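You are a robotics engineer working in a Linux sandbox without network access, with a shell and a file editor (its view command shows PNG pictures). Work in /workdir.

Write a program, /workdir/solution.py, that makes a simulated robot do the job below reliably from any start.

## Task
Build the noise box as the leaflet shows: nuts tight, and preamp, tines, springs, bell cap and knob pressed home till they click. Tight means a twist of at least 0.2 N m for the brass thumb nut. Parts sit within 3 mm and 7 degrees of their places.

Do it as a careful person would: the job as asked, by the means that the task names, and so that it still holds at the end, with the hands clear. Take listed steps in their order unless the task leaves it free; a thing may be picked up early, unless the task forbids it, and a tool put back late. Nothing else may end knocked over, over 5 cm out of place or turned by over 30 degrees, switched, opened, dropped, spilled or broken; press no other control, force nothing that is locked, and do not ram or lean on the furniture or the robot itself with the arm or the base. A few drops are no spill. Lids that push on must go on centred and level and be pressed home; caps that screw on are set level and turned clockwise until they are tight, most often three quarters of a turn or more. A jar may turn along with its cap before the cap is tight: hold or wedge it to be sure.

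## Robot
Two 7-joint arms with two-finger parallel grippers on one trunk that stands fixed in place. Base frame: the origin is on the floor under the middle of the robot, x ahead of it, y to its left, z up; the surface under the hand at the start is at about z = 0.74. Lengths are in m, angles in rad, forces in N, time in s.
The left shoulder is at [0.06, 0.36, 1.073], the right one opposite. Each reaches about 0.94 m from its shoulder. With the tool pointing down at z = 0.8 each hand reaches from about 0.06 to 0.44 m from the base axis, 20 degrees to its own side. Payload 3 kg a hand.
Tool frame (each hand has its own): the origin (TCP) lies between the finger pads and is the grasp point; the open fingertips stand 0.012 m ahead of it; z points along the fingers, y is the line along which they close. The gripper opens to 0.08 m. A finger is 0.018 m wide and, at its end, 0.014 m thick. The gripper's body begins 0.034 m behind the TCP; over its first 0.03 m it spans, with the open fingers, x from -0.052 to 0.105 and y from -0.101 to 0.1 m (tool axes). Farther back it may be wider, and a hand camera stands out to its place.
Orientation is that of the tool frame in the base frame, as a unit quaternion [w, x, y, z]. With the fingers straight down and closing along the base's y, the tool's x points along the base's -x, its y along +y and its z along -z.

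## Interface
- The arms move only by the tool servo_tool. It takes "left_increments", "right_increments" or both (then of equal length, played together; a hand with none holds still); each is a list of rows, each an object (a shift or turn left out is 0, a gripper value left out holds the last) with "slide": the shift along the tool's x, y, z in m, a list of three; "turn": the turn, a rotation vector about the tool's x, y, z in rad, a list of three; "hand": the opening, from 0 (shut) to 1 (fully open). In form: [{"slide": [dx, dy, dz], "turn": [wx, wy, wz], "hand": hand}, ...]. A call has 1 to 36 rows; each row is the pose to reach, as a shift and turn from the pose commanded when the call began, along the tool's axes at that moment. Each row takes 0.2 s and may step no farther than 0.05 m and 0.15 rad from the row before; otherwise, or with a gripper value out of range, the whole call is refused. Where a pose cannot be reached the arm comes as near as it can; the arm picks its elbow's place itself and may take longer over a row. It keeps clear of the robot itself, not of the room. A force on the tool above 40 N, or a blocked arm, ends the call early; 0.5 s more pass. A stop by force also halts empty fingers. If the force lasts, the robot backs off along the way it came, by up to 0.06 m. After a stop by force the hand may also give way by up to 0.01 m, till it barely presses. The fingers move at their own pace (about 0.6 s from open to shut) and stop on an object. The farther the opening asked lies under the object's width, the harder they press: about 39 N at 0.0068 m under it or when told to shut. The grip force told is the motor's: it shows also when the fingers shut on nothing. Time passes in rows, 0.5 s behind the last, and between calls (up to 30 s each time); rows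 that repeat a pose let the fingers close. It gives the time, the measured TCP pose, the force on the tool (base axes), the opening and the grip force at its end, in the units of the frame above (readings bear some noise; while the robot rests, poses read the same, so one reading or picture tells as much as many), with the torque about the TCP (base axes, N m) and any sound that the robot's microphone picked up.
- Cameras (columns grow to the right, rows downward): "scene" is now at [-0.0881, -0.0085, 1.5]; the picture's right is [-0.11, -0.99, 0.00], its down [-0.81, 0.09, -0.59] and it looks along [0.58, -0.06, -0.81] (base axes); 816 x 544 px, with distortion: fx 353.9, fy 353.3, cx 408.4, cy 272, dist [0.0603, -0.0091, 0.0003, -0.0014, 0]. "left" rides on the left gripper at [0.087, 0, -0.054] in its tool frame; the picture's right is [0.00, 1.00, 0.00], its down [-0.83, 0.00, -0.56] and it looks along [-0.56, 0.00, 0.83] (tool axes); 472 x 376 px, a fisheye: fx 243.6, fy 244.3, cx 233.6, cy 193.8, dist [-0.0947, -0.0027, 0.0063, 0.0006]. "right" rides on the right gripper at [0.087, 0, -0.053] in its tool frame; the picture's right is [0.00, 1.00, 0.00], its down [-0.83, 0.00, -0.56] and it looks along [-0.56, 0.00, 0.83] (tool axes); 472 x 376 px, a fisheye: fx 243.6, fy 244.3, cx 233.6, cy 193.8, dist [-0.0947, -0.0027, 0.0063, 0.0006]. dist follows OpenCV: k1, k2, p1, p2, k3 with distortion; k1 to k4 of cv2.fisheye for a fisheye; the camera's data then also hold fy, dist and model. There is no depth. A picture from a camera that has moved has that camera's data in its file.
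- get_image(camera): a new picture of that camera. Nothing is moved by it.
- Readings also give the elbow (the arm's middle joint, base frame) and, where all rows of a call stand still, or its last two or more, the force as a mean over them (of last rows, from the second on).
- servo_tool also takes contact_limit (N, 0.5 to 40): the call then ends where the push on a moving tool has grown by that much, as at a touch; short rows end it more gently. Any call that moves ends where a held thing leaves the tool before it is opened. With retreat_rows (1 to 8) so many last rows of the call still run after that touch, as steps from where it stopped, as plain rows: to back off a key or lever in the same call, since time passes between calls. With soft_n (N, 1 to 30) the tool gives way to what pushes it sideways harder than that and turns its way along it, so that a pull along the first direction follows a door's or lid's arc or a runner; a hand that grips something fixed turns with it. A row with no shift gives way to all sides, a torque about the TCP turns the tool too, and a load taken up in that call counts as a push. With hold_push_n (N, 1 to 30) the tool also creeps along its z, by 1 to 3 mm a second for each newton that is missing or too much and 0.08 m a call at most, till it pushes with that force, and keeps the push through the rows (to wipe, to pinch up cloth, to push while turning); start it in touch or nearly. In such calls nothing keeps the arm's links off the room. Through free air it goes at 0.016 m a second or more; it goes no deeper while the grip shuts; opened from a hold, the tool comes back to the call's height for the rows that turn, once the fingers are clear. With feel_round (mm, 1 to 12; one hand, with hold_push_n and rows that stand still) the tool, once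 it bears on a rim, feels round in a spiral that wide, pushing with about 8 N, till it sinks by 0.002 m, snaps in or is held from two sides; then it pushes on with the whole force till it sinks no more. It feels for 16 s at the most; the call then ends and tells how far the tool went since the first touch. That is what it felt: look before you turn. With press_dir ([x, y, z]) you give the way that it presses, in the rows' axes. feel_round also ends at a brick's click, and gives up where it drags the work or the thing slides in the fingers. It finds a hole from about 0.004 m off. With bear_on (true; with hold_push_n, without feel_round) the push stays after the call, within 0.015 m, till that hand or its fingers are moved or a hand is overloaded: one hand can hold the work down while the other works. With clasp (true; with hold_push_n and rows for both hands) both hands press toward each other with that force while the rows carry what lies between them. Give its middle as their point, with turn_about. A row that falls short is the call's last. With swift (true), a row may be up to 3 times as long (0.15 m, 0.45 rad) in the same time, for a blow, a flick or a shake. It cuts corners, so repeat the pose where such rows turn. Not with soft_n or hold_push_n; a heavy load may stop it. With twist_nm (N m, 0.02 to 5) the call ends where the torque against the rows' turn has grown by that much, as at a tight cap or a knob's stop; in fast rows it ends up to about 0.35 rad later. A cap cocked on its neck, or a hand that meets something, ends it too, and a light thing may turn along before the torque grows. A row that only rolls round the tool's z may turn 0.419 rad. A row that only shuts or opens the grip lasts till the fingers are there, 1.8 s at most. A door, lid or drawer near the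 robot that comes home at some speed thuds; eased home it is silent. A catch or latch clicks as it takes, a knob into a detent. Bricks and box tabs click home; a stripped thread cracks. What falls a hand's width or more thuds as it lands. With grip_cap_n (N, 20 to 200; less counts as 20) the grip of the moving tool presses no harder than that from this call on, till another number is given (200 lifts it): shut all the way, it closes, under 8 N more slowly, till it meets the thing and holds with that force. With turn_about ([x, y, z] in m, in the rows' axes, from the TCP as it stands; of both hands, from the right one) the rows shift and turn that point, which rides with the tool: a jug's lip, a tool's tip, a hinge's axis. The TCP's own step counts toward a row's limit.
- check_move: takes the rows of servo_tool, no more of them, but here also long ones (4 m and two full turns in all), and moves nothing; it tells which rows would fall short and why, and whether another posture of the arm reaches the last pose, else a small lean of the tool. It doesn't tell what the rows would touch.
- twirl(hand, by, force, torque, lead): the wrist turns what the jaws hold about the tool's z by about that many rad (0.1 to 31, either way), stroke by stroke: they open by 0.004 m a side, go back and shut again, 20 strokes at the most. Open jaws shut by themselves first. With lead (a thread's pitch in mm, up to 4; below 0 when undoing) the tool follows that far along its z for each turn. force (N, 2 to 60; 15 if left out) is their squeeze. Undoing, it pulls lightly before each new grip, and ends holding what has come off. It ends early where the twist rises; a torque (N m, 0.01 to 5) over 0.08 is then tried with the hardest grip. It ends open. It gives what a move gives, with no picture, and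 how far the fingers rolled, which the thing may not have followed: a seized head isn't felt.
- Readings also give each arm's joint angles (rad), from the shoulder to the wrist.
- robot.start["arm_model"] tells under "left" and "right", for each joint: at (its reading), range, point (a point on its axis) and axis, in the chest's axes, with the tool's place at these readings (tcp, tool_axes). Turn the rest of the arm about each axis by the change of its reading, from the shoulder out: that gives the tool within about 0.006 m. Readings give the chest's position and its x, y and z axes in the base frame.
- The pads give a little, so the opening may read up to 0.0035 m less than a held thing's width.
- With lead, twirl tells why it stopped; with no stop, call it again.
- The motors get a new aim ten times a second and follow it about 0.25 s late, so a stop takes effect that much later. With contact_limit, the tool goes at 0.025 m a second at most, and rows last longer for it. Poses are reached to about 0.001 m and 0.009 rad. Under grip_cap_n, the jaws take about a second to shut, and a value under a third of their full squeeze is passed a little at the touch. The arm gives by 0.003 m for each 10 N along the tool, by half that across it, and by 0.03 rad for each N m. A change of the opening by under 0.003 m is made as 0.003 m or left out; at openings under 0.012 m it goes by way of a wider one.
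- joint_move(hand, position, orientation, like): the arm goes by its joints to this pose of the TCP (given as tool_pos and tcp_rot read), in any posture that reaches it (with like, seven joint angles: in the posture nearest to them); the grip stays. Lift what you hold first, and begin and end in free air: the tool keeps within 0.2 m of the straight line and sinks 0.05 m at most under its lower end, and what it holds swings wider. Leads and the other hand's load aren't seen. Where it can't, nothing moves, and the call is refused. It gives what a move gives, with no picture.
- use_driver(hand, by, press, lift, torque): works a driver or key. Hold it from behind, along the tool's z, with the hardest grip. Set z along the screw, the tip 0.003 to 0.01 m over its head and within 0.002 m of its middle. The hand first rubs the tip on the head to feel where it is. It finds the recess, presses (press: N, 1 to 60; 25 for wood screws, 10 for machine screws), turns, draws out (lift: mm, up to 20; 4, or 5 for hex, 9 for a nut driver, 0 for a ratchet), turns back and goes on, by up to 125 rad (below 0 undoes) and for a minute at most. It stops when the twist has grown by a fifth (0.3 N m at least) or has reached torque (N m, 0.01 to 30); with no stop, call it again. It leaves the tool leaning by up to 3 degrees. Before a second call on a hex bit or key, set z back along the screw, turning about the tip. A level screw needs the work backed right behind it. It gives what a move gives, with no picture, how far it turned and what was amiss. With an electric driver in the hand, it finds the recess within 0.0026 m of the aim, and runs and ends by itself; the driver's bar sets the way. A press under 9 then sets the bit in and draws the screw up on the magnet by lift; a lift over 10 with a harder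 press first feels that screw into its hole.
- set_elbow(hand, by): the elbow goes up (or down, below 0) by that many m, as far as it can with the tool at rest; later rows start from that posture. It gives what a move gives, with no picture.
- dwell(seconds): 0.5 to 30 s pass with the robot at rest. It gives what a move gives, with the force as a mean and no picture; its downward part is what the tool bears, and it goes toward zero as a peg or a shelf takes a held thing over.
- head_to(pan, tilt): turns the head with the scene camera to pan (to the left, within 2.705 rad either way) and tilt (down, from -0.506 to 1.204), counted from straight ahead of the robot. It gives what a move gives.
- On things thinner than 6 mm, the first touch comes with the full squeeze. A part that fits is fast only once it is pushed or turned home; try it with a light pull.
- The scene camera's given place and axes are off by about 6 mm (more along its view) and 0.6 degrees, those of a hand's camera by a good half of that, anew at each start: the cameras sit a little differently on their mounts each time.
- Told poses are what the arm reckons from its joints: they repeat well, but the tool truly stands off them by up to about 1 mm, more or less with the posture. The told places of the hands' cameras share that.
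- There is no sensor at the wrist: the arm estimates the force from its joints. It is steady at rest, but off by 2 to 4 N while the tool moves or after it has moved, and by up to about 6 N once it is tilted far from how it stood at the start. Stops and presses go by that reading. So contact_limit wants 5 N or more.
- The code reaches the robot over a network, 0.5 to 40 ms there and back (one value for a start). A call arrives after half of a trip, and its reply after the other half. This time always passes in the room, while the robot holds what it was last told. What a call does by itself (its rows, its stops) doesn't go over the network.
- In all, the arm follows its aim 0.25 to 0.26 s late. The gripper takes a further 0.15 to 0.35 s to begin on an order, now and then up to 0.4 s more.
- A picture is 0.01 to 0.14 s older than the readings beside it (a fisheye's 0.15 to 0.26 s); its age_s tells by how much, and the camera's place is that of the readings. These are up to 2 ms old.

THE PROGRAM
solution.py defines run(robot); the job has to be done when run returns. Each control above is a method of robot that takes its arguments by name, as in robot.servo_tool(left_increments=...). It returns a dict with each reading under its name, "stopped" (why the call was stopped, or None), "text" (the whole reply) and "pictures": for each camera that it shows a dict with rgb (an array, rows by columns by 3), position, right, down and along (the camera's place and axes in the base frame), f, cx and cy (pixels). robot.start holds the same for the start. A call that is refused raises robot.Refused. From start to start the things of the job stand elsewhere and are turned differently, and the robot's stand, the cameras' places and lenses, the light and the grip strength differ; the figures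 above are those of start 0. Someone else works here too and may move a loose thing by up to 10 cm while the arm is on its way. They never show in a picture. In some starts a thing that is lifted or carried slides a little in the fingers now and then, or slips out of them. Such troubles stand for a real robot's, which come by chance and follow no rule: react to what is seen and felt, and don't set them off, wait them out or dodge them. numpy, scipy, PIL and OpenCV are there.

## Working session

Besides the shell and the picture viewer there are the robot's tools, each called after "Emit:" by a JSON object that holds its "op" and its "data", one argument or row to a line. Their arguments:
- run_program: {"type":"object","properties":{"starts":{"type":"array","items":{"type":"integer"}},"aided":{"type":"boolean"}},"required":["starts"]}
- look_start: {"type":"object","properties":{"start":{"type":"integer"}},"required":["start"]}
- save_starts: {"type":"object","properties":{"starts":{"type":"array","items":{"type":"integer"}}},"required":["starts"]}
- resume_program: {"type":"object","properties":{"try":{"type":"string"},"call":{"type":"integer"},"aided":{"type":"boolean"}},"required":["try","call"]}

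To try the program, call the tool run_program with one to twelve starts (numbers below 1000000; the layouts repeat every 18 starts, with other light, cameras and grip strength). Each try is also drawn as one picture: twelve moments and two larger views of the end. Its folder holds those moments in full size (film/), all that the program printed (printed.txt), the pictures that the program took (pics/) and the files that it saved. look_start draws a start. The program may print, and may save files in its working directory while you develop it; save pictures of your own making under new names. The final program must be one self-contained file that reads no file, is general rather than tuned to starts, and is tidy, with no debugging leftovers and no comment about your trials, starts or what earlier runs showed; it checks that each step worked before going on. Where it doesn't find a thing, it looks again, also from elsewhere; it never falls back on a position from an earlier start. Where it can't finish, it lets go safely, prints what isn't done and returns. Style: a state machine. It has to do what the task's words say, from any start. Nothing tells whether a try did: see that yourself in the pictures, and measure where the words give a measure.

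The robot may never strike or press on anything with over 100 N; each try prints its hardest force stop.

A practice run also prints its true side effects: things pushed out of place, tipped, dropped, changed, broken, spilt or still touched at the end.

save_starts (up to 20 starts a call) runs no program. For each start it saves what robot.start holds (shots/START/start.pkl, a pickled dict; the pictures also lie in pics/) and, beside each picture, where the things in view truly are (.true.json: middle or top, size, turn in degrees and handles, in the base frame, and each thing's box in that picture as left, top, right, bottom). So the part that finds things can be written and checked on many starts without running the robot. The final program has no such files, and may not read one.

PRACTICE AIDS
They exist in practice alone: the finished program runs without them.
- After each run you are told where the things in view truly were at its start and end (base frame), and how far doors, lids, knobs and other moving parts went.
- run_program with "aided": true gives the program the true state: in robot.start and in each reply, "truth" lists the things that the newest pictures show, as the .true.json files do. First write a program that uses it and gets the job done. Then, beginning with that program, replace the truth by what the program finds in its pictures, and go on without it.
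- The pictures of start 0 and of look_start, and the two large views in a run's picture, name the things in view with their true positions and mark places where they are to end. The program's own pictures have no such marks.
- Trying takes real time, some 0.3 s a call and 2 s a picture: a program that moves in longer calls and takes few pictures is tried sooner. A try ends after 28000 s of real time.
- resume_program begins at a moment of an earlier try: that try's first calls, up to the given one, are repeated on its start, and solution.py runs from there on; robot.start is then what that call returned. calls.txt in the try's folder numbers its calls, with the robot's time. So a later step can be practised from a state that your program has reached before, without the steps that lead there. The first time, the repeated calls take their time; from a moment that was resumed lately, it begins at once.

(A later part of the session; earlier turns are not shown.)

```bash
cd /workdir; cat dev/src/30_view.py dev/src/40_fit.py dev/src/42_search.py dev/src/50_terrain.py dev/src/52_kinds.py
```

```text
# ------------------------------------------------------------------------------------- pictures

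EYE = MM * np.array([87.0, 0.0, -54.0])
MAT_BLUE = np.array([80, 110, 143], np.float32)
ANY_HUE = (-90, 400)
PAINTS = {  # ranges of hue, saturation and value in a balanced picture
    "mat": ((203, 218), (0.3, 0.62), (50, 400)),
    "wood": ((25, 40), (0.16, 0.54), (105, 400)),
    "walnut": ((-15, 27), (0.13, 0.6), (25, 175)),
    "brass": ((34, 62), (0.38, 1.1), (35, 400)),
    "copper": ((8, 28), (0.45, 1.1), (35, 400)),
    "teal": ((171, 199), (0.27, 1.1), (35, 400)),
    "red": ((-14, 13), (0.48, 1.1), (45, 400)),
    "orange": ((15, 29), (0.53, 1.1), (60, 400)),
    "yellow": ((38, 62), (0.5, 1.1), (100, 400)),
    "green": ((85, 169), (0.3, 1.1), (35, 400)),
    "blue": ((219, 246), (0.3, 1.1), (50, 400)),
    "purple": ((252, 312), (0.24, 1.1), (45, 400)),
    "black": (ANY_HUE, (-0.1, 1.1), (-20, 72)),
    "steel": (ANY_HUE, (-0.1, 0.27), (55, 400)),
    "white": (ANY_HUE, (-0.1, 0.24), (165, 900)),
    "paper": (ANY_HUE, (-0.1, 0.2), (110, 900)),
}


def finger_corners(opening):
    """Boxes round the parts of the two fingers, as corners in the tool frame."""
    inner = opening / 2 / MM
    sections = [(12, 9, inner, inner + 14), (-7, 9, inner, inner + 14),
                (-22, 10.5, inner + 3, inner + 27), (-34, 10.5, inner + 3, inner + 27)]
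    rings = [MM * np.array([[x, y, z] for x in (-half, half) for y in (near, far)])
             for z, half, near, far in sections]
    return [np.vstack(pair) * [1, side, 1] for pair in zip(rings, rings[1:]) for side in (-1, 1)]


class Mount:
    """How a camera truly sits, as seen from where it is said to sit, and its colour gains."""

    def __init__(self):
        self.offset, self.gain = np.zeros(6), np.ones(3, np.float32)


class View:
    """One picture with its camera model and the mask of the pixels that show the room."""

    def __init__(self, picture, mount, tool=None, opening=0.0):
        axes = np.array([picture["right"], picture["down"], picture["along"]]).T
        self.told, self.mount, self.tool = pose(nearest_rotation(axes), picture["position"]), mount, tool
        self.focal = np.array([picture["f"], picture.get("fy", picture["f"])])
        self.middle = np.array([picture["cx"], picture["cy"]])
        self.dist, self.fisheye = picture["dist"], picture["model"] == "fisheye"
        self.image = cv2.GaussianBlur(np.asarray(picture["rgb"], np.float32), (0, 0), 0.6)
        self.mask = np.ones(self.image.shape[:2], np.float32)
        if tool is not None:
            self.mask_gripper(opening)
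        self.balance()

    @property
    def pose(self):
        return self.told @ displacement(self.mount.offset)

    def mask_gripper(self, opening):
        v, u = np.indices(self.mask.shape)
        off = np.stack([u, v], -1) - self.middle
        self.mask[np.linalg.norm(off / self.focal, axis=-1) > 0.92] = 0
        edge = self.project(apply(self.tool, MM * np.array([[22, y, -33] for y in span(-105, 105, 10)])))
        self.mask[v > np.interp(u, *edge[np.argsort(edge[:, 0])].T) - 6] = 0
        for corners in finger_corners(opening):
            outline = cv2.convexHull(self.project(apply(self.tool, corners)).round().astype(np.int32))
            cv2.fillConvexPoly(self.mask, outline, 0)
        self.mask = cv2.erode(self.mask, np.ones((5, 5)), borderValue=0)

    def balance(self):
        """Evens out light and colour cast by the blue of the mat."""
        red, green, blue = np.moveaxis(self.image, -1, 0)
        on_mat = (self.mask > 0) & (blue > 1.35 * red) & (blue > 1.12 * green) & (blue > 45)
        if on_mat.mean() > 0.02:
            self.mount.gain = MAT_BLUE / np.median(self.image[on_mat], 0)
        self.image *= self.mount.gain

    def layers(self, pixels, paints, blur):
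        """At the pixels: the blurred picture, and likewise the mask and two paints' likeness."""
        size = np.array(self.mask.shape[::-1])
        flat = pixels.reshape(-1, 2)[::7]
        low = np.clip(flat.min(0) - 3 * blur - 4, 0, size - 8).astype(int)
        high = np.clip(flat.max(0) + 3 * blur + 5, low + 8, size).astype(int)
        window = np.s_[low[1]:high[1], low[0]:high[0]]
        image = self.image[window]
        planes = cv2.merge([self.mask[window], likeness(image, paints[0]), likeness(image, paints[-1])])
        return [sample(cv2.GaussianBlur(layer, (0, 0), blur), pixels - low) for layer in (image, planes)]

    def pixels(self, points):
        """Pixels of points that are given in the camera's frame."""
        x, y, z = np.moveaxis(points, -1, 0)
        k = self.dist
        if self.fisheye:
            r = np.hypot(x, y) + 1e-9
            angle = np.arctan2(r, z)
            s = angle * angle
            scale = angle * (1 + s * (k[0] + s * (k[1] + s * (k[2] + s * k[3])))) / r
            u, v = x * scale, y * scale
        else:
            x, y = (np.clip(c / np.maximum(z, MM), -1.6, 1.6) for c in (x, y))
            s = x * x + y * y
            scale = 1 + s * (k[0] + s * (k[1] + s * k[4]))
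            u = x * scale + 2 * k[2] * x * y + k[3] * (s + 2 * x * x)
            v = y * scale + 2 * k[3] * x * y + k[2] * (s + 2 * y * y)
        return np.stack([u, v], -1) * self.focal + self.middle

    def project(self, points):
        return self.pixels(apply(inverse(self.pose), points))

    def shows(self, points):
        return sample(self.mask, self.project(points)[None])[0] > 0.99


def likeness(image, paint):
    """For each pixel, how well it matches a paint, from 0 to 1."""
    hue, saturation, value = cv2.split(cv2.cvtColor(image, cv2.COLOR_RGB2HSV))
    hue[hue > 320] -= 360
    match = 0.5
    for plane, (low, high), softness in zip((hue, saturation, value), PAINTS[paint], (6, 0.12, 30)):
        match = np.minimum(match, np.minimum(plane - low, high - plane) / softness)
    return np.maximum(match + 0.5, 0)


def sample(image, pixels, method=cv2.INTER_LINEAR):
    return cv2.remap(image, pixels.astype(np.float32), None, method)


# -------------------------------------------------------------------------------------- fitting

def leeway(shifts, turns):
    """Standard deviations of a pose, from millimetres and degrees."""
    return np.concatenate([MM * np.ones(3) * shifts, DEG * np.ones(3) * turns])


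def hidden(points, eye, body, depth):
    """Which points lie behind the body, as seen from the eye."""
    sight = unit(eye - points)
    nearest = ((body.centre - points) * sight).sum(1)
    near = gap(points + np.maximum(nearest, 0)[:, None] * sight, body.centre) < body.shape.radius + 2 * MM
    steps = np.arange(-1, 1, 1.5 * MM / body.shape.radius) * body.shape.radius
    steps = np.maximum(nearest[near, None] + steps, 1.5 * MM)
    rays = points[near, None] + sight[near, None] * steps[..., None]
    near[near] = body.shape.depth(apply(inverse(body.pose), rays)).max(1) > depth
    return near


def edge_samples(body, view, others):
    """The edge samples that a view shows: points, ways across and shades in the body's frame."""
    eye = place(view.pose)
    points, across, shown, _ = (a[0] for a in body.shape.edges(apply(inverse(body.pose), eye[None])))
    seen = apply(body.pose, points)
    shown &= view.shows(seen)
    for blocker in [body] + [other for other in others if other is not body]:
        shown[shown] = ~hidden(seen[shown], eye, blocker, 0.3 * MM if blocker is body else -1.2 * MM)
    return points[shown], across[shown], body.shape.shades[shown]


def find_edges(view, pixels, normals, shades, reach):
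    """How far along each normal the picture has an edge, and how clear it is from 0 to 1."""
    offsets = np.arange(-reach - 1.25, reach + 1.3, 0.5)
    line = pixels[:, None] + normals[:, None] * offsets[:, None]
    beside = normals[:, None, ::-1] * [1, -1]
    profile = sum(sample(view.image, line + side * beside, cv2.INTER_CUBIC) for side in (-0.9, 0, 0.9)) / 3
    change = profile[:, :-3] - profile[:, 3:]
    strength = np.where(shades[:, None] == 0, gap(change, 0), shades[:, None] * change.sum(-1) / 1.7)
    before, here, after = strength[:, :-2], strength[:, 1:-1], strength[:, 2:]
    offsets = offsets[1:-4] + 0.75
    merit = np.where((here >= before) & (here >= after), np.sqrt(np.maximum(here, 0)), 0)
    best = np.arange(len(pixels)), (merit * np.exp(-0.6 * (offsets / reach) ** 2)).argmax(1)
    fine = 0.25 * (before - after)[best] / np.minimum((before - 2 * here + after)[best], -1e-3)
    return offsets[best[1]] + np.clip(fine, -0.5, 0.5), merit[best] ** 4 / (merit[best] ** 4 + 150)


def refine(body, views, spread, frame=None, others=(), reaches=(3, 2, 1.5, 1.5), calibrate=False):
    """Moves a body till its edges lie on those in the views; returns the share that was found.

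    The body may stray from its pose by about spread, along and about the axes of frame. Each of
    several views has a little play; with calibrate their common mount is fitted as well.
    """
    frame = body.frame if frame is None else frame
    rest, mount = inverse(frame) @ body.pose, views[0].mount
    cameras = [view.told if calibrate else view.pose for view in views]
    play = leeway(0.3, 0.1) if len(views) > 1 else leeway(0.001, 0.001)
    spread = np.array([spread, leeway(4, 0.25) if calibrate else leeway(0.001, 0.001)] + [play] * len(views))
    x, share = np.zeros_like(spread), 0.0
    x[1] = calibrate * mount.offset
    nudges = 1e-5 * np.vstack([np.zeros(12), np.eye(12)])
    for number, reach in enumerate(reaches):
        if number % 3 == 0:
            samples = [edge_samples(body, view, others) for view in views]
        rows = []
        for k, (view, camera, (points, across, shades)) in enumerate(zip(views, cameras, samples), 2):
            if len(points):
                eyes = camera @ displacement(x[1] + x[k] + nudges[:, 6:])
                relative = inverse(eyes) @ frame @ displacement(x[0] + nudges[:, :6]) @ rest
                pixels = view.pixels(apply(relative, points))
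                normals = unit(view.pixels(apply(relative[0], points + 0.1 * MM * across)) - pixels[0])
                slopes = ((pixels[1:] - pixels[0]) * normals).sum(-1).T / 1e-5
                J = np.zeros((len(points), *x.shape))
                J[:, 0], J[:, 1], J[:, k] = slopes[:, :6], slopes[:, 6:], slopes[:, 6:]
                rows.append((J.reshape(len(J), -1), *find_edges(view, pixels[0], normals, shades, reach)))
        if not rows:
            return 0.0
        J, miss, weight = (np.concatenate(column) for column in zip(*rows))
        stiffness, step = spread.ravel() ** -2.0, np.zeros(x.size)
        for _ in range(5):
            trust = 2 * weight / (1 + ((miss - J @ step) / (0.3 * reach)) ** 2) / max(1.0, reach / 2) ** 2
            step = np.linalg.solve(J.T * trust @ J + np.diag(stiffness), J.T * trust @ miss - stiffness * x.ravel())
        x += step.reshape(x.shape)
        share = np.sum(weight * (np.abs(miss - J @ step) < 0.8)) / max(len(miss), 25)
        body.pose = frame @ displacement(x[0]) @ rest
        if calibrate:
            mount.offset = x[1].copy()
    return share

def resemblance(shape, poses, views, width):
    """How well each pose explains the views, from contrast and colour on both sides of its edges."""
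    total, count, paints = 0.0, 1e-6, shape.paints + 1
    for view in views:
        relative = (inverse(view.pose) @ poses).astype(np.float32)
        points, across, shown, outline = shape.edges(place(inverse(relative)).astype(np.float32))
        blur = 0.4 * width * view.focal[0] / np.median(gap(apply(relative, shape.centre[None]), 0))
        sides = np.concatenate([points - width * across, points + width * across], 1)
        image, planes = view.layers(view.pixels(apply(relative, sides)), shape.colours, blur)
        (inner, outer), (inside, outside) = np.split(image, 2, 1), np.split(planes, 2, 1)
        contrast = gap(inner, outer)
        paint = (inside - 0.7 * outside)[:, np.arange(len(paints)), paints]
        weight = shown * np.where(outline, 1.0, 0.4)
        seen = weight * inside[..., 0] * outside[..., 0]
        total += (seen * (contrast / (contrast + 35) + outline * paint)).sum(1)
        count += np.maximum(seen.sum(1), 0.6 * weight.sum(1))
    return total / count


def climb(shape, poses, views, width, freedom, middle, oddness=lambda poses: 0.0):
    """Improves the likeliest of many poses by ever smaller random steps about middle; best first."""
    sketch = shape.sketch()
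    merit = resemblance(sketch, poses, views, width) - oddness(poses)
    for keep, scale in ((24, 1.0), (16, 0.75), (10, 0.55), (6, 0.4), (4, 0.25)):
        poses = poses[np.argsort(-merit)[:keep]]
        steps = DICE.normal(size=(len(poses), 240 // keep, 6)) * freedom * scale
        steps *= DICE.random(steps.shape) < 0.6
        steps[:, 0] = 0
        trials = (poses[:, None] @ middle @ displacement(steps) @ inverse(middle)).reshape(-1, 4, 4)
        merit = resemblance(sketch, trials, views, max(width * scale, 1.3 * MM)) - oddness(trials)
        best = merit.reshape(len(poses), -1).argmax(1) + np.arange(len(poses)) * steps.shape[1]
        poses, merit = trials[best], merit[best]
    return poses[np.argsort(-merit)]


def upright_print(body, views, lines, shade):
    """How much better the lettering on a body's top reads as it is than turned half round."""
    sheet, top = np.zeros((96, 176), np.float32), body.shape.cloud[:, 2].max()
    for text, left, right, low, high in lines:
        ink = cv2.putText(np.zeros((90, 600), np.uint8), text, (10, 60), cv2.FONT_HERSHEY_SIMPLEX, 1.5, 255, 7)
        x, y, w, h = cv2.boundingRect(ink)
        box = sheet[round(48 - 4 * high):round(48 - 4 * low), round(88 + 4 * left):round(88 + 4 * right)]
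        box[:] = cv2.resize(ink[y:y + h, x:x + w], box.shape[::-1], interpolation=cv2.INTER_AREA)
    sheet = cv2.GaussianBlur(sheet, (0, 0), 2.5)
    pattern = shade * (sheet - sheet[::-1, ::-1]).ravel()
    y, x = grid(47.5 - np.arange(96), np.arange(176) - 87.5)
    points = apply(body.pose, np.stack([x * MM / 4, y * MM / 4, top + 0 * x], 1))
    return sum(sample(view.image, view.project(points)[None])[0, :, 0] @ pattern / np.abs(pattern).sum()
               for view in views if view.shows(points[pattern != 0]).all())

# -------------------------------------------------------------------------------------- terrain

TABLE, MAT_THICKNESS = 0.74, 9 * MM


class Terrain:
    """A height map of the bench and of the bodies on it, widened by margins on demand."""

    CELL, COARSE, CORNER, SIZE = 2 * MM, 4, np.array([-0.1, -1.0]), (640, 920)

    def __init__(self, height):
        self.height, self.widened = height, {0: height}

    @classmethod
    def bench(cls, mat, explored):
        """The table round the mat, with room for all that is not yet explored, and walls."""
        ahead, left = (cls.CORNER[k] + (np.arange(cls.SIZE[k]) + 0.5) * cls.CELL - mat[k, 3] for k in (0, 1))
        x, y = (ahead[:, None] * mat[0, k] + left * mat[1, k] for k in (0, 1))
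        height = mat[2, 3] - MAT_THICKNESS * ((np.abs(x) > 0.4) | (np.abs(y) > 0.16))
        if not explored:
            height += (np.abs(x) < 0.6) * np.maximum(0.13 * (y > -0.2), np.minimum(2.2 * (y - 0.2), 0.28))
        return cls((height + 2.0 * ((x > 0.62) | (y > 0.5))).astype(np.float32))

    def plus(self, clouds):
        height = self.height.copy()
        for cloud in clouds:
            cloud = cloud[np.argsort(cloud[:, 2])]
            cell = self.cells(cloud)
            height[cell] = np.maximum(height[cell], cloud[:, 2])
        return Terrain(height)

    def cells(self, points, step=1):
        return tuple(np.clip(((points[..., k] - self.CORNER[k]) / self.CELL).astype(int), 0, self.SIZE[k] - 1) // step
                     for k in (0, 1))

    def above(self, points, margin):
        """Heights of the points over the highest thing within margin millimetres of each."""
        step = self.COARSE if margin > 12 else 1
        if margin not in self.widened:
            height = self.height.reshape(self.SIZE[0] // step, step, -1, step).max((1, 3))
            reach = round(margin * MM / self.CELL / step)
            disc = np.hypot(*(np.indices((2 * reach + 1,) * 2) - reach)) < reach + 0.45
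            self.widened[margin] = cv2.dilate(height, disc.astype(np.uint8))
        return points[..., 2] - self.widened[margin][self.cells(points, step)]

    def in_sight(self, eyes, target, start):
        """Whether nothing stands between each eye and the target, from start away from it."""
        steps = np.arange(start, start + 0.14, 3 * MM)
        rays = target + unit(eyes - target)[:, None] * steps[:, None]
        return self.above(rays, 4).min(1) > 0

    def crowding(self, tools, closed, opened):
        """How hemmed in the hand is at each pose as its fingers move; infinite where it collides."""
        cost = np.where(tools[:, 2, 2] < -0.5, 0.0, np.inf)
        fingers = np.vstack([solid.skin(4.6 * MM) for solid in finger_solids(closed, opened)])
        for points, limits in ((fingers, ((2, 2, np.inf), (4, 3, 0.4), (6, 3.5, 0.25), (10, 3.5, 0.1))),
                               (PALM_POINTS, ((4, 4, np.inf), (8, 7, 0.5), (12, 12, 0.25), (24, 12, 0.1)))):
            free = np.flatnonzero(cost < np.inf)
            for batch in np.array_split(free, 1 + len(free) // 100):
                placed = apply(tools[batch], points)
                for margin, height, penalty in limits:
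                    near = self.above(placed, margin).min(1, initial=1) < height * MM
                    cost[batch[near]] += penalty
        return cost


def finger_solids(closed, opened):
    """The room that the fingers take as they move between two openings, in the tool frame."""
    solids = []
    for half, inset, thickness, low, high in ((9, 0, 14, -8, 12), (10, 3, 21, -20, -13), (10, 3, 27, -32, -21)):
        near, far = closed / 2 / MM + inset, opened / 2 / MM + thickness
        solids += [Solid((half, (far - near) / 2), low, high, (0, side * (far + near) / 2)) for side in (-1, 1)]
    return solids


PALM = [Solid((22, 101), -44, -34), Solid((32, 101), -100, -46), Solid((14, 21), -80, -47, (-38, 0)),
        Solid((19, 14), -80, -56, (49, 0)), Solid((21, 24), -90, -45, (89, 0)), cylinder(52, -150, -100)]
PALM_POINTS = np.vstack([solid.skin(step * MM) for solid, step in zip(PALM, (8, 12, 8, 10, 9, 20))])
HAND_HULL = np.vstack([solid.skin(24 * MM) for solid in (
    Solid((32, 101), -100, -34), Solid((81, 24), -90, -45, (29, 0)), Solid((9, 48), -20, 12))])


# ---------------------------------------------------------------------------------------- parts

@dataclass
class Hold:
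    """Where the pads may press, in millimetres: across a width and between two heights."""

    width: float
    low: float
    high: float
    yaws: tuple = (0,)
    offset: float = 0.0


@dataclass(eq=False)
class Kind:
    """A kind of thing: its shape, how to spot it, how it tends to lie and how to hold it.

    Its sign is a patch of the paints that is size wide and lies that high on its axis. It leans by
    up to lean degrees, and is stable up to tipping degrees. Standing, it is raised over the ground
    within a range. Its twin is a pose that looks alike.
    """

    name: str
    shape: Shape
    paints: tuple
    height: float
    size: float
    holds: tuple = ()
    count: int = 1
    lean: float = 50.0
    tipping: float = 28.0
    raised: tuple = (0, 0)
    round: bool = True
    tumbles: bool = True
    twin: np.ndarray = None
    lettering: tuple = None


def mirrored(axis, height=0.0):
    return along(Z, height * MM) @ turn(axis, math.pi) @ along(Z, -height * MM)


CASE = Kind("case", case_shape(), ("walnut",), 25, 150, lean=0, round=False, tumbles=False, twin=mirrored(Z))
BOARD = Kind("soundboard", board_shape(), ("wood", "walnut"), 0, 190, (Hold(18, 2, 18, (0, 180), 10),),
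             lean=12, tipping=3, raised=(0, 9), round=False, tumbles=False, twin=mirrored(Z))
BELL = Kind("bell", bell_shape(), ("copper",), 12, 44, (Hold(47.8, 0, 16),), lean=35)
PREAMP = Kind("preamp", preamp_shape(), ("green",), 12, 36, (Hold(44, 0, 19, (0, 180)), Hold(30, 0, 19, (90, 270))),
              round=False, twin=mirrored(Z),
              lettering=([("PRE", -9, 8.8, 1.6, 8.4), ("AMP", -10, 10, -8.3, -1.6)], 1))
PUCK = Kind("microphone puck", puck_shape(), ("teal",), 14, 44, (Hold(36, 0, 23),))
BATTERY = Kind("battery", battery_shape(), ("black", "yellow"), 12, 44, (Hold(26, 0, 17, (0, 180)),),
               round=False, twin=mirrored(Z),
               lettering=([("Ionbury", -18.5, 6, -3.3, 3.2), ("9 V", 8.5, 18.6, -1.8, 3.2)], -1))
TINE = [Kind(f"{colour} tine", tine_shape(colour), (colour,), 28, 16, (Hold(5, length - 24, length),),
             lean=0, tipping=-1, raised=(3, 3)) for colour, length in TINES.items()]
NUT = Kind("thumb nut", nut_shape(), ("brass",), 9, 24, (Hold(25, 4, 14),), 4, lean=65, twin=mirrored(X, 9))
KNOB = Kind("knob", plain_shape(12, 17, "black"), ("black",), 10, 24, (Hold(24, 0, 15),), twin=mirrored(X, 8.5))
SPRING = Kind("spring", spring_shape(), ("black",), 7, 19, (Hold(17.4, 30, 59),), 3, lean=0, tipping=3)
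CAP = Kind("bell cap", plain_shape(8, 14, "white"), ("white",), 8, 16, (Hold(16, 0, 12),), twin=mirrored(X, 7))
LOOSE = [BOARD, BELL, PREAMP, PUCK, BATTERY, *TINE, NUT, KNOB, SPRING, CAP]
MAT, LEAFLET = mat_shape(), leaflet_shape()
```

```bash
cd /workdir; cat dev/src/55_survey.py dev/src/60_arm.py
```

```text
# ---------------------------------------------------------------------------------------- world

SURE, PLAUSIBLE = 1.6, 1.15


class Chart:
    """Views laid onto the table round a frame, to spot things by their colours."""

    CELL = 2.5 * MM

    def __init__(self, views, frame, x, y, ground=None):
        across, away = np.meshgrid(np.arange(*x, self.CELL), np.arange(*y, self.CELL))
        self.points, self.views, self.sheets = apply(frame, np.dstack([across, away, 0 * away])), views, {}
        if ground is not None:
            self.points[..., 2] -= ground.above(self.points, 0)

    def lay(self, height):
        """Each view with its pixels and their weights, at that height over the chart."""
        if height not in self.sheets:
            points, self.sheets[height] = self.points + height * Z, []
            for view in self.views:
                pixels, eye = view.project(points).astype(np.float32), place(view.pose)
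                weight = sample(view.mask, pixels) * (eye[2] - points[..., 2]) ** 5 / gap(points, eye) ** 7
                self.sheets[height].append((view, pixels, weight.astype(np.float32)))
        return self.sheets[height]

    def likeness(self, paint, height, known=()):
        """A paint's likeness, averaged over the views, leaving out the known bodies."""
        total, weights = 0.0, 1e-3
        for view, pixels, weight in self.lay(height):
            match = likeness(view.image, paint)
            for body in known:
                tips = body.shape.tips - body.shape.centre
                outline = view.project(apply(body.frame, tips + 2.5 * MM * unit(tips)))
                cv2.fillConvexPoly(match, cv2.convexHull(outline.round().astype(np.int32)), 0)
            total, weights = total + weight * sample(match, pixels), weights + weight
        return total / weights

    def spot(self, kind, known, count):
        """Where a kind's sign shows most strongly."""
        height, strength = (30 if kind.height > 20 else 10) * MM, 1.0
        for paint in kind.paints:
            match = self.likeness(paint, height, known)
            narrow, wide = (cv2.GaussianBlur(match, (0, 0), part * kind.size * MM / self.CELL) for part in (0.28, 0.8))
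            strength = strength * np.maximum(narrow - wide, 0) ** (1 / len(kind.paints))
        seeds = []
        while len(seeds) < count and strength.max() > 0.03:
            peak = self.points[np.unravel_index(strength.argmax(), strength.shape)]
            seeds.append(peak + height * Z)
            strength[gap(self.points, peak) < kind.size * MM] = 0
        return seeds

    def mat(self):
        """The pose of the mat, x to the right and y away, or None if too little of it shows."""
        blue = cv2.morphologyEx((self.likeness("mat", 0.0) > 0.4).astype(np.uint8), cv2.MORPH_OPEN, np.ones((7, 7)))
        _, labels, stats, _ = cv2.connectedComponentsWithStats(blue)
        patches = 1 + np.flatnonzero(stats[1:, cv2.CC_STAT_AREA] * self.CELL ** 2 > 0.01)
        points = self.points[np.isin(labels, patches)]
        if len(points) * self.CELL ** 2 < 0.08:
            return None
        middle, (length, width), angle = cv2.minAreaRect(points[:, :2].astype(np.float32))
        angle = (angle + 90 * (width > length)) % 180 - 180
        return shift([*middle, points[0, 2]]) @ turn(Z, angle * DEG) if max(length, width) > 0.7 else None


def best_views(point, views, bodies, count=3):
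    """The views that show a point from nearby and with nothing in between."""
    clear = [view for view in views if view.shows(point[None])[0]
             and not any(hidden(point[None], place(view.pose), body, 0)[0] for body in bodies)]
    return sorted(clear, key=lambda view: gap(place(view.pose), point))[:count]


class Finder:
    """Finds how a thing of some kind lies on the ground."""

    def __init__(self, kind, ground, views, others=()):
        self.kind, self.shape, self.ground, self.views, self.others = kind, kind.shape, ground, views, others

    def footing(self, poses):
        """How high each pose floats over where it would rest, and whether the ground is flat there."""
        tips = apply(poses, self.shape.tips)
        clearance = self.ground.above(tips, 0)
        low, high = MM * np.multiply.outer(self.kind.raised, tilt(poses) < 45 * DEG)
        lowest = clearance.min(-1)
        flat = np.ptp(tips[..., 2] - self.ground.above(tips, 4), axis=-1) + np.ptp(tips[..., 2] - clearance, axis=-1)
        return lowest - np.clip(lowest, low, high), (flat < 2 * MM) & (high == low)

    def oddness(self, poses):
        afloat, flat = self.footing(poses)
        slant = np.abs((tilt(poses) + math.pi / 4) % (math.pi / 2) - math.pi / 4) * flat
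        return (0.4 * np.clip((np.abs(afloat) - MM) / (8 * MM), 0, 1) + 0.3 * np.minimum(slant / (15 * DEG), 1)
                + 0.1 * (tilt(poses) > 125 * DEG))

    def guesses(self, seed, scatter, count=1000):
        """Random poses on the ground with the sign near the seed: level, leaning or tumbled."""
        way = DICE.integers(0, 9 if self.kind.tumbles else 4, count) // 2
        lean = np.select([way == 0, way == 1, way == 4], [0, self.kind.lean * DEG * DICE.random(count), math.pi],
                         math.pi / 2 + DICE.normal(0, 8 * DEG, count))
        first, second = DICE.uniform(0, math.tau, (2, count))
        second = np.where(way > 1, second - second % (math.pi / 2), second)
        poses = shift(seed + DICE.normal(0, scatter, (count, 3))) @ turn(Z, first) @ turn(X, lean) @ turn(Z, second)
        poses = poses @ along(Z, -self.kind.height * MM)
        return along(Z, -self.footing(poses)[0]) @ poses

    def likely_poses(self, seed):
        width = 2.0 * MM + 0.05 * self.shape.radius
        spin = width / self.shape.radius / DEG
        sway = min(spin, self.kind.lean + 90 * self.kind.tumbles)
        freedom = leeway([width / MM, width / MM, min(width / MM, 2.5)], [sway, sway, spin]) * 0.8
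        return climb(self.shape, self.guesses(seed, 1.2 * width), self.views, width, freedom,
                     shift(self.shape.centre), self.oddness)[:2]

    def locate(self, seed, hints=()):
        """The likeliest body with its sign near the seed, and how convincing it is."""
        best, merit = None, -np.inf
        for _ in range(3):
            poses = [*self.likely_poses(seed), *hints]
            if self.kind.twin is not None:
                poses += [guess @ self.kind.twin for guess in poses]
            best, merit = max([(best, merit)] + [self.judge(guess) for guess in poses], key=lambda pair: pair[1])
            if not 0.9 < merit < SURE:
                break
            seed, hints = place(best.pose @ along(Z, self.kind.height * MM)), ()
        if self.kind.lettering and upright_print(best, self.views, *self.kind.lettering) < 0:
            best.pose = best.pose @ self.kind.twin
        return best, merit

    def judge(self, guess):
        """Fits a body closely, level if it may well stand so, and tells how convincing it is."""
        free = self.fit(guess, leeway(3, 5))
        if tilt(free[0].pose) > 40 * DEG or self.kind is BOARD:
            return free
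        level = shift(free[0].centre) @ turn(Z, heading(free[0].pose)) @ shift(-self.shape.centre)
        level = self.fit(along(Z, -self.footing(level)[0]) @ level, leeway([3, 3, 0.5], [0.1, 0.1, 5]))
        return level if level[1] + 0.12 > free[1] or tilt(free[0].pose) < 3 * DEG else free

    def fit(self, guess, spread):
        body = Body(self.shape, guess, self.kind)
        share, poses = refine(body, self.views, spread, others=self.others), body.pose[None]
        return body, share + (resemblance(self.shape.sketch(), poses, self.views, 1.5 * MM) - self.oddness(poses))[0]


class World:
    """What is known of the bench and of the things on it."""

    def __init__(self, mat):
        self.mat, self.bench = mat, Terrain.bench(mat, explored=False)
        self.case = self.leaflet = None
        self.clutter, self.loose, self.fitted = [], [], []

    @property
    def assembly(self):
        return [body for body in [self.case, *self.fitted] if body is not None]

    @property
    def bodies(self):
        return self.assembly + self.loose

    def bodies_but(self, body):
        return [other for other in self.bodies if other is not body]

    def ground(self):
        """What loose things may lie on."""
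        return self.bench.plus(apply(body.pose, body.shape.cloud) for body in self.assembly)

    def terrain(self, without=None):
        """All that is in the way."""
        bodies = [body for body in [self.leaflet, *self.bodies] if body not in (None, without)]
        return self.bench.plus([apply(body.pose, body.shape.cloud) for body in bodies] + self.clutter)

    def chart(self, views, ground=None):
        return Chart(views, self.mat, (-0.58, 0.58), (-0.188, 0.29), ground)

    def find_case(self, views):
        """The case as some views show it, or None."""
        flat = Terrain.bench(self.mat, explored=True)
        for seed in self.chart(views).spot(CASE, [], 2):
            body, merit = Finder(CASE, flat, best_views(seed, views, [], 1)).locate(seed)
            if merit > 0.8:
                return body
        return None

    def explore(self, views):
        """Measures the mat, the leaflet, the loose things and the rack and battens."""
        level = along(Z, self.case.pose[2, 3] - self.mat[2, 3]) @ self.mat
        seen = Chart(views, level, (-0.5, 0.5), (-0.24, 0.24)).mat()
        mat = Body(MAT, level if seen is None else seen)
        refine(mat, views, leeway([5, 5, 0.1], [0.02, 0.02, 1]), others=[self.case], reaches=(4, 3, 2, 1.5))
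        self.mat, self.bench = mat.pose, Terrain.bench(mat.pose, explored=True)
        self.find_leaflet(views)
        self.find(LOOSE, views, self.bench, [self.case])
        chart = Chart(views, self.mat, (-0.395, 0.395), (-0.155, 0.155))
        wood = (chart.likeness("wood", 12 * MM, self.bodies) > 0.3).astype(np.uint8)
        points = chart.points[cv2.morphologyEx(wood, cv2.MORPH_OPEN, np.ones((2, 2))) > 0]
        self.clutter.append(points + 18 * MM * Z)

    def find_leaflet(self, views):
        lean, count, found = turn(X, 60 * DEG), 1500, []
        views = best_views(place(self.mat @ along(Y, 0.22)), views, [], 4)
        for _ in range(4):
            feet = DICE.uniform([-0.12, 0.2, -MAT_THICKNESS], [0.12, 0.38, -MAT_THICKNESS], (count, 3))
            poses = self.mat @ shift(feet) @ turn(Z, DICE.uniform(-25, 25, count) * DEG) @ lean
            found.append(climb(LEAFLET, poses, views, 9 * MM, leeway([14, 8, 0], [0, 0, 2.5]), inverse(lean))[0])
        merits = resemblance(LEAFLET, np.array(found), views, 4 * MM)
        self.leaflet = Body(LEAFLET, found[merits.argmax()])

    def track(self, views, carried=()):
        """Follows the box, which may slide, with all that it bears; returns the share that was found."""
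        host = next((body for body in self.fitted if body.kind is BOARD), self.case)
        seen, others = Body(host.shape, host.pose), [*self.bodies_but(host), *carried]
        share = refine(seen, views, leeway([4, 4, 0.1], [0.02, 0.02, 2]), None, others, (7, 5, 3, 2, 1.5, 1.5))
        if share > 0.3:
            change = seen.pose @ inverse(host.pose)
            for body in self.assembly:
                body.pose = change @ body.pose
        if host is not self.case:
            refine(self.case, views, leeway([0.4, 0.4, 0.02], [0.02, 0.02, 0.15]), None, [host, *others], (2, 1.5))
        return share

    def review(self, part, views):
        """Measures a part's neighbours anew, and looks for those that have gone or come."""
        ground = self.ground()
        for body in self.loose[:]:
            near = best_views(body.centre, views, self.bodies_but(body))
            if body is not part and len(near) > 1 and gap(body.centre, part.centre) < 0.1 + body.shape.radius:
                seen, merit = Finder(body.kind, ground, near, self.bodies_but(body)).judge(body.pose)
                if merit > PLAUSIBLE:
                    body.pose = seen.pose
                elif merit < 0.8:
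                    self.loose.remove(body)
                    self.find([body.kind], views, ground, self.assembly)

    def lookalikes(self):
        """The fitted parts that a loose one might be taken for."""
        return [body for body in self.fitted if body.kind is not BOARD]

    def footprint(self, board):
        """Room for the battens that the soundboard may have hidden."""
        points = apply(board.pose, board.shape.hull)
        return points * [1, 1, 0] + (self.mat[2, 3] + 9 * MM) * Z

    def missing(self, kind):
        return kind.count - sum(body.kind is kind for body in self.bodies)

    def find(self, kinds, views, ground, ignored):
        """Adds the missing things of some kinds that the views show, apart from ignored bodies."""
        chart, doubtful = self.chart(views, ground), []

        def accept(body):
            if self.missing(body.kind) and not any(overlap(body, other) for other in self.loose + ignored):
                self.loose.append(body)

        for kind in kinds:
            known = [self.leaflet, *self.loose, *ignored]
            for seed in chart.spot(kind, known, self.missing(kind) + 5):
                near = best_views(seed, views, self.bodies)
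                if near and self.missing(kind):
                    body, merit = Finder(kind, ground, near, self.bodies).locate(seed)
                    if merit > SURE:
                        accept(body)
                    elif merit > PLAUSIBLE:
                        doubtful.append((merit, body))
        for _, body in sorted(doubtful, key=lambda pair: -pair[0]):
            accept(body)


def overlap(body, other):
    return max(b.shape.depth(apply(inverse(b.pose), apply(a.pose, a.shape.hull))).max()
               for a, b in ((body, other), (other, body))) > 2.4 * MM or gap(body.centre, other.centre) < 12 * MM


def calibrate(case, views, play):
    """Fits a camera's mount together with the case, taking in one view after the other."""
    for count in range(2, len(views)):
        refine(case, views[:count], leeway([10, 10, 0.1], [0.02, 0.02, 3]), reaches=(9, 6, 4), calibrate=True)
    return refine(case, views, leeway([5, 5, play], [0.02, 0.02, 2]), reaches=(7, 5, 4, 3, 2, 1.5), calibrate=True)


def fit_in_hand(part, view, touching):
    """Measures how a part sits in the fingers: it may have slid down, or, if touching, aside."""
    closing = unit(view.tool[:3, 1] * [1, 1, 0])
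    frame = pose(np.stack([np.cross(closing, Z), closing, Z], 1), place(view.tool))
    level = tilt(part.pose) < 2 * DEG
    firm = leeway([2, 1, 0.15] if touching else [0.2, 1, 2], [0.3, 0.3 if level else 3, 0.5])
    loose = Body(part.shape, part.pose)
    share = refine(part, [view], firm, frame, reaches=(4, 3, 2, 1.5, 1.5))
    trials = frame @ displacement(DICE.normal(size=(300, 6)) * leeway([2, 0, 4], [0, 6, 0])) @ inverse(frame) @ loose.pose
    loose.pose = climb(part.shape, trials, [view], 2 * MM, leeway([1, 0, 1.5], [0, 2, 0]), inverse(loose.pose) @ frame)[0]
    slid = refine(loose, [view], leeway([1.5, 1, 2], [0.5, 3, 0.5]), frame)
    if slid > share + 0.12:
        part.pose = loose.pose
    return share, slid


# ----------------------------------------------------------------------------------------- arms

class Arm:
    """One arm: its readings, its camera, and moves that keep clear of the terrain."""

    OPEN, STIFFNESS = 0.08, 2900.0

    def __init__(self, robot, side):
        self.robot, self.side, self.mount = robot, side, Mount()
        self.kinematics = Kinematics(robot.start, side)
        outward = 1 if side == "left" else -1
        self.parking = np.array([0.4 * outward, -0.75, 0, 2.2, 0, 1.2, self.kinematics.rest[6]])
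        self.other, self.load, self.clicked = None, np.zeros((0, 3)), False
        self.read(robot.start)
        self.last_free = self.q

    def read(self, reply):
        w, x, y, z = reply[f"{self.side}_tcp_rot"]
        self.tool = pose(Rotation.from_quat([x, y, z, w]).as_matrix(), reply[f"{self.side}_tool_pos"])
        self.q = np.array(reply[f"{self.side}_joint angles"])
        self.force = np.array(reply[f"{self.side}_contact_force"])
        self.opening = reply[f"{self.side}_opening"]
        self.stopped = reply.get("stopped") or ""
        self.clicked |= any(sound in str(reply.get("heard")) for sound in ("snap", "click"))
        self.short = any("out of reach" in key for key in reply)

    def look(self):
        self.read(self.robot.dwell(seconds=0.5))
        picture = self.robot.get_image(camera=self.side)["pictures"][self.side]
        return View(picture, self.mount, self.tool, self.opening)

    def play(self, rows, **options):
        self.read(self.robot.servo_tool(**{f"{self.side}_increments": rows}, **options))

    def slide(self, goal, step=0.04, opening=None, **options):
        """Moves the tool in a straight line; tells whether it got there without a stop."""
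        change = inverse(self.tool) @ goal
        slide, twist = place(change), rotation_vector(change[:3, :3])
        count = min(36, max(1, math.ceil(max(gap(slide, 0) / step, gap(twist, 0) / 0.14))))
        hand = {} if opening is None else {"hand": min(1.0, opening / self.OPEN)}
        self.play([{"slide": (slide * k / count).tolist(), "turn": (twist * k / count).tolist(), **hand}
                   for k in range(1, count + 1)], **options)
        return not self.stopped and not self.short

    def go(self, goal, **options):
        if not self.slide(goal, **options) and (self.stopped or gap(place(self.tool), place(goal)) > 0.005):
            raise Trouble(self.stopped or f"the {self.side} arm falls short")

    def rise(self, height, **options):
        self.go(along(Z, height) @ self.tool, **options)

    def lower(self, height):
        """Sinks slowly by a height or till it touches."""
        if not self.slide(along(Z, -height) @ self.tool, 2 * MM, contact_limit=7) and "as was asked" not in self.stopped:
            raise Trouble(self.stopped or f"the {self.side} arm falls short")

    def press(self, force, **options):
        """Pushes straight down, and takes the push off again."""
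        self.play([{"slide": [0, 0, 0]}] * 6, hold_push_n=force, press_dir=(-self.tool[2, :3]).tolist(), **options)
        if self.force[2] > 5:
            self.slide(along(Z, self.force[2] / self.STIFFNESS) @ self.tool, 5 * MM)

    def roll(self, angle, opening, **options):
        """Sets the fingers, then turns the hand about its axis."""
        count = math.ceil(abs(angle) / 0.41)
        self.play([{"turn": [0, 0, angle * k / count], "hand": opening / self.OPEN} for k in range(count + 1)],
                  **options)

    def grip(self, opening, **options):
        self.play([{"hand": min(1.0, opening / self.OPEN)}], **options)

    def swing(self, q):
        """Goes to a posture by the joints."""
        goal = self.kinematics.forward(q[None])[0][0]
        x, y, z, w = Rotation.from_matrix(goal[:3, :3]).as_quat().tolist()
        self.read(self.robot.joint_move(hand=self.side, position=place(goal).tolist(),
                                        orientation=[w, x, y, z], like=q.tolist()))
        if self.stopped:
            raise Trouble(self.stopped)
        self.last_free = self.q

    def back_out(self):
        """Gets the hand up from wherever it is stuck."""
        if not self.slide(along(Z, 0.05) @ self.tool, 0.01) and "blocked" in self.stopped:
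            self.swing(self.last_free)

    @property
    def parked(self):
        return np.abs(self.q - self.parking)[:6].max() < 0.35

    def room(self, q, terrain, other):
        """The least gap between the arm's links and the robot or the terrain."""
        balls = self.kinematics.balls(q)
        room = self.kinematics.room(balls, self.other.kinematics.balls(other[None]))
        return np.minimum(room, (terrain.above(balls[:, 6:12], 72) - 0.075).min(1))

    def postures(self, goals, terrain, lift=0.0):
        """The best posture for each goal that also allows a lift, and its cost."""
        kinematics, count = self.kinematics, len(goals)
        seeds = np.vstack([kinematics.seeds(goals, swivel) for swivel in (0.0, 0.8, -0.8)])
        goals = np.tile(goals, (3, 1, 1))
        q, reached = kinematics.solve(goals, seeds)
        high, lifted = kinematics.solve(along(Z, lift) @ goals, q, False, 5)
        room = np.minimum(*(self.room(k, terrain, self.other.parking) for k in (q, high)))
        cost = np.maximum(kinematics.strain(q)[0], kinematics.strain(high)[0])
        cost += 20 * np.maximum(0.03 - room, 0) + 0.04 * np.abs(q - self.q).max(1)
        cost = np.where(reached & lifted & (room > 0), cost, np.inf).reshape(3, count)
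        return q.reshape(3, count, 7)[cost.argmin(0), np.arange(count)], cost.min(0) + 0.1 * (not self.other.parked)

    def best_posture(self, goals, costs, terrain, lift=0.0):
        """The cheapest of the goals to reach: its cost, the goal and the posture."""
        keep = np.argsort(costs)[:60]
        q, strain = self.postures(goals[keep], terrain, lift)
        best = np.argmin(costs[keep] + strain)
        return costs[keep][best] + strain[best], goals[keep][best], q[best]

    def way_is_clear(self, postures, terrain, margin):
        path = np.vstack([np.linspace(a, b, 4 + int(np.abs(b - a).max() / 0.06))
                          for a, b in zip(postures, postures[1:])])
        points = apply(self.kinematics.forward(path)[0], np.vstack([HAND_HULL, self.load]))
        room = self.room(path, terrain, self.other.q)
        return terrain.above(points, margin).min() > 0.7 * margin * MM and room.min() > min(room[0], 0) - 0.01

    def raised(self, q):
        """Heights by which the tool can rise from a posture, with the postures there."""
        heights = np.array([0, 0.03, 0.06, 0.1, 0.14, 0.2])
        goals = along(Z, heights) @ self.kinematics.forward(q[None])[0]
        high, reached = self.kinematics.solve(goals, np.tile(q, (len(heights), 1)), False, 10)
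        return [(0.0, q)] + list(zip(heights[1:][reached[1:]], high[1:][reached[1:]]))

    def route(self, q, terrain):
        """The lowest clear way to a posture: the rise at first, postures to pass, and the descent."""
        high = self.kinematics.rest - [0, 0.45, 0, 0.1, 0, -0.1, 0]
        ways = itertools.product(self.raised(self.q), ([], [high], [self.parking]), self.raised(q))
        ways = sorted(ways, key=lambda way: way[0][0] + way[2][0] + 0.25 * len(way[1]))
        for margin, ((rise, first), stations, (descent, last)) in itertools.product((24, 14), ways):
            if self.way_is_clear([first, *stations, last], terrain, margin):
                return rise, [*stations, last], descent
        raise Trouble(f"the {self.side} arm finds no way")

    def travel(self, q, terrain, goal=None):
        """Brings the arm to a posture by a way that is clear, and the tool to the goal under it."""
        if q is not self.parking:
            self.other.park(terrain)
        rise, postures, descent = self.route(q, terrain)
        if rise:
            self.rise(rise)
        for posture in postures:
            self.swing(posture)
        if descent or goal is not None:
            self.go(along(Z, -descent) @ self.tool if goal is None else goal)

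    def park(self, terrain):
        if not self.parked:
            self.travel(self.parking, terrain)
```

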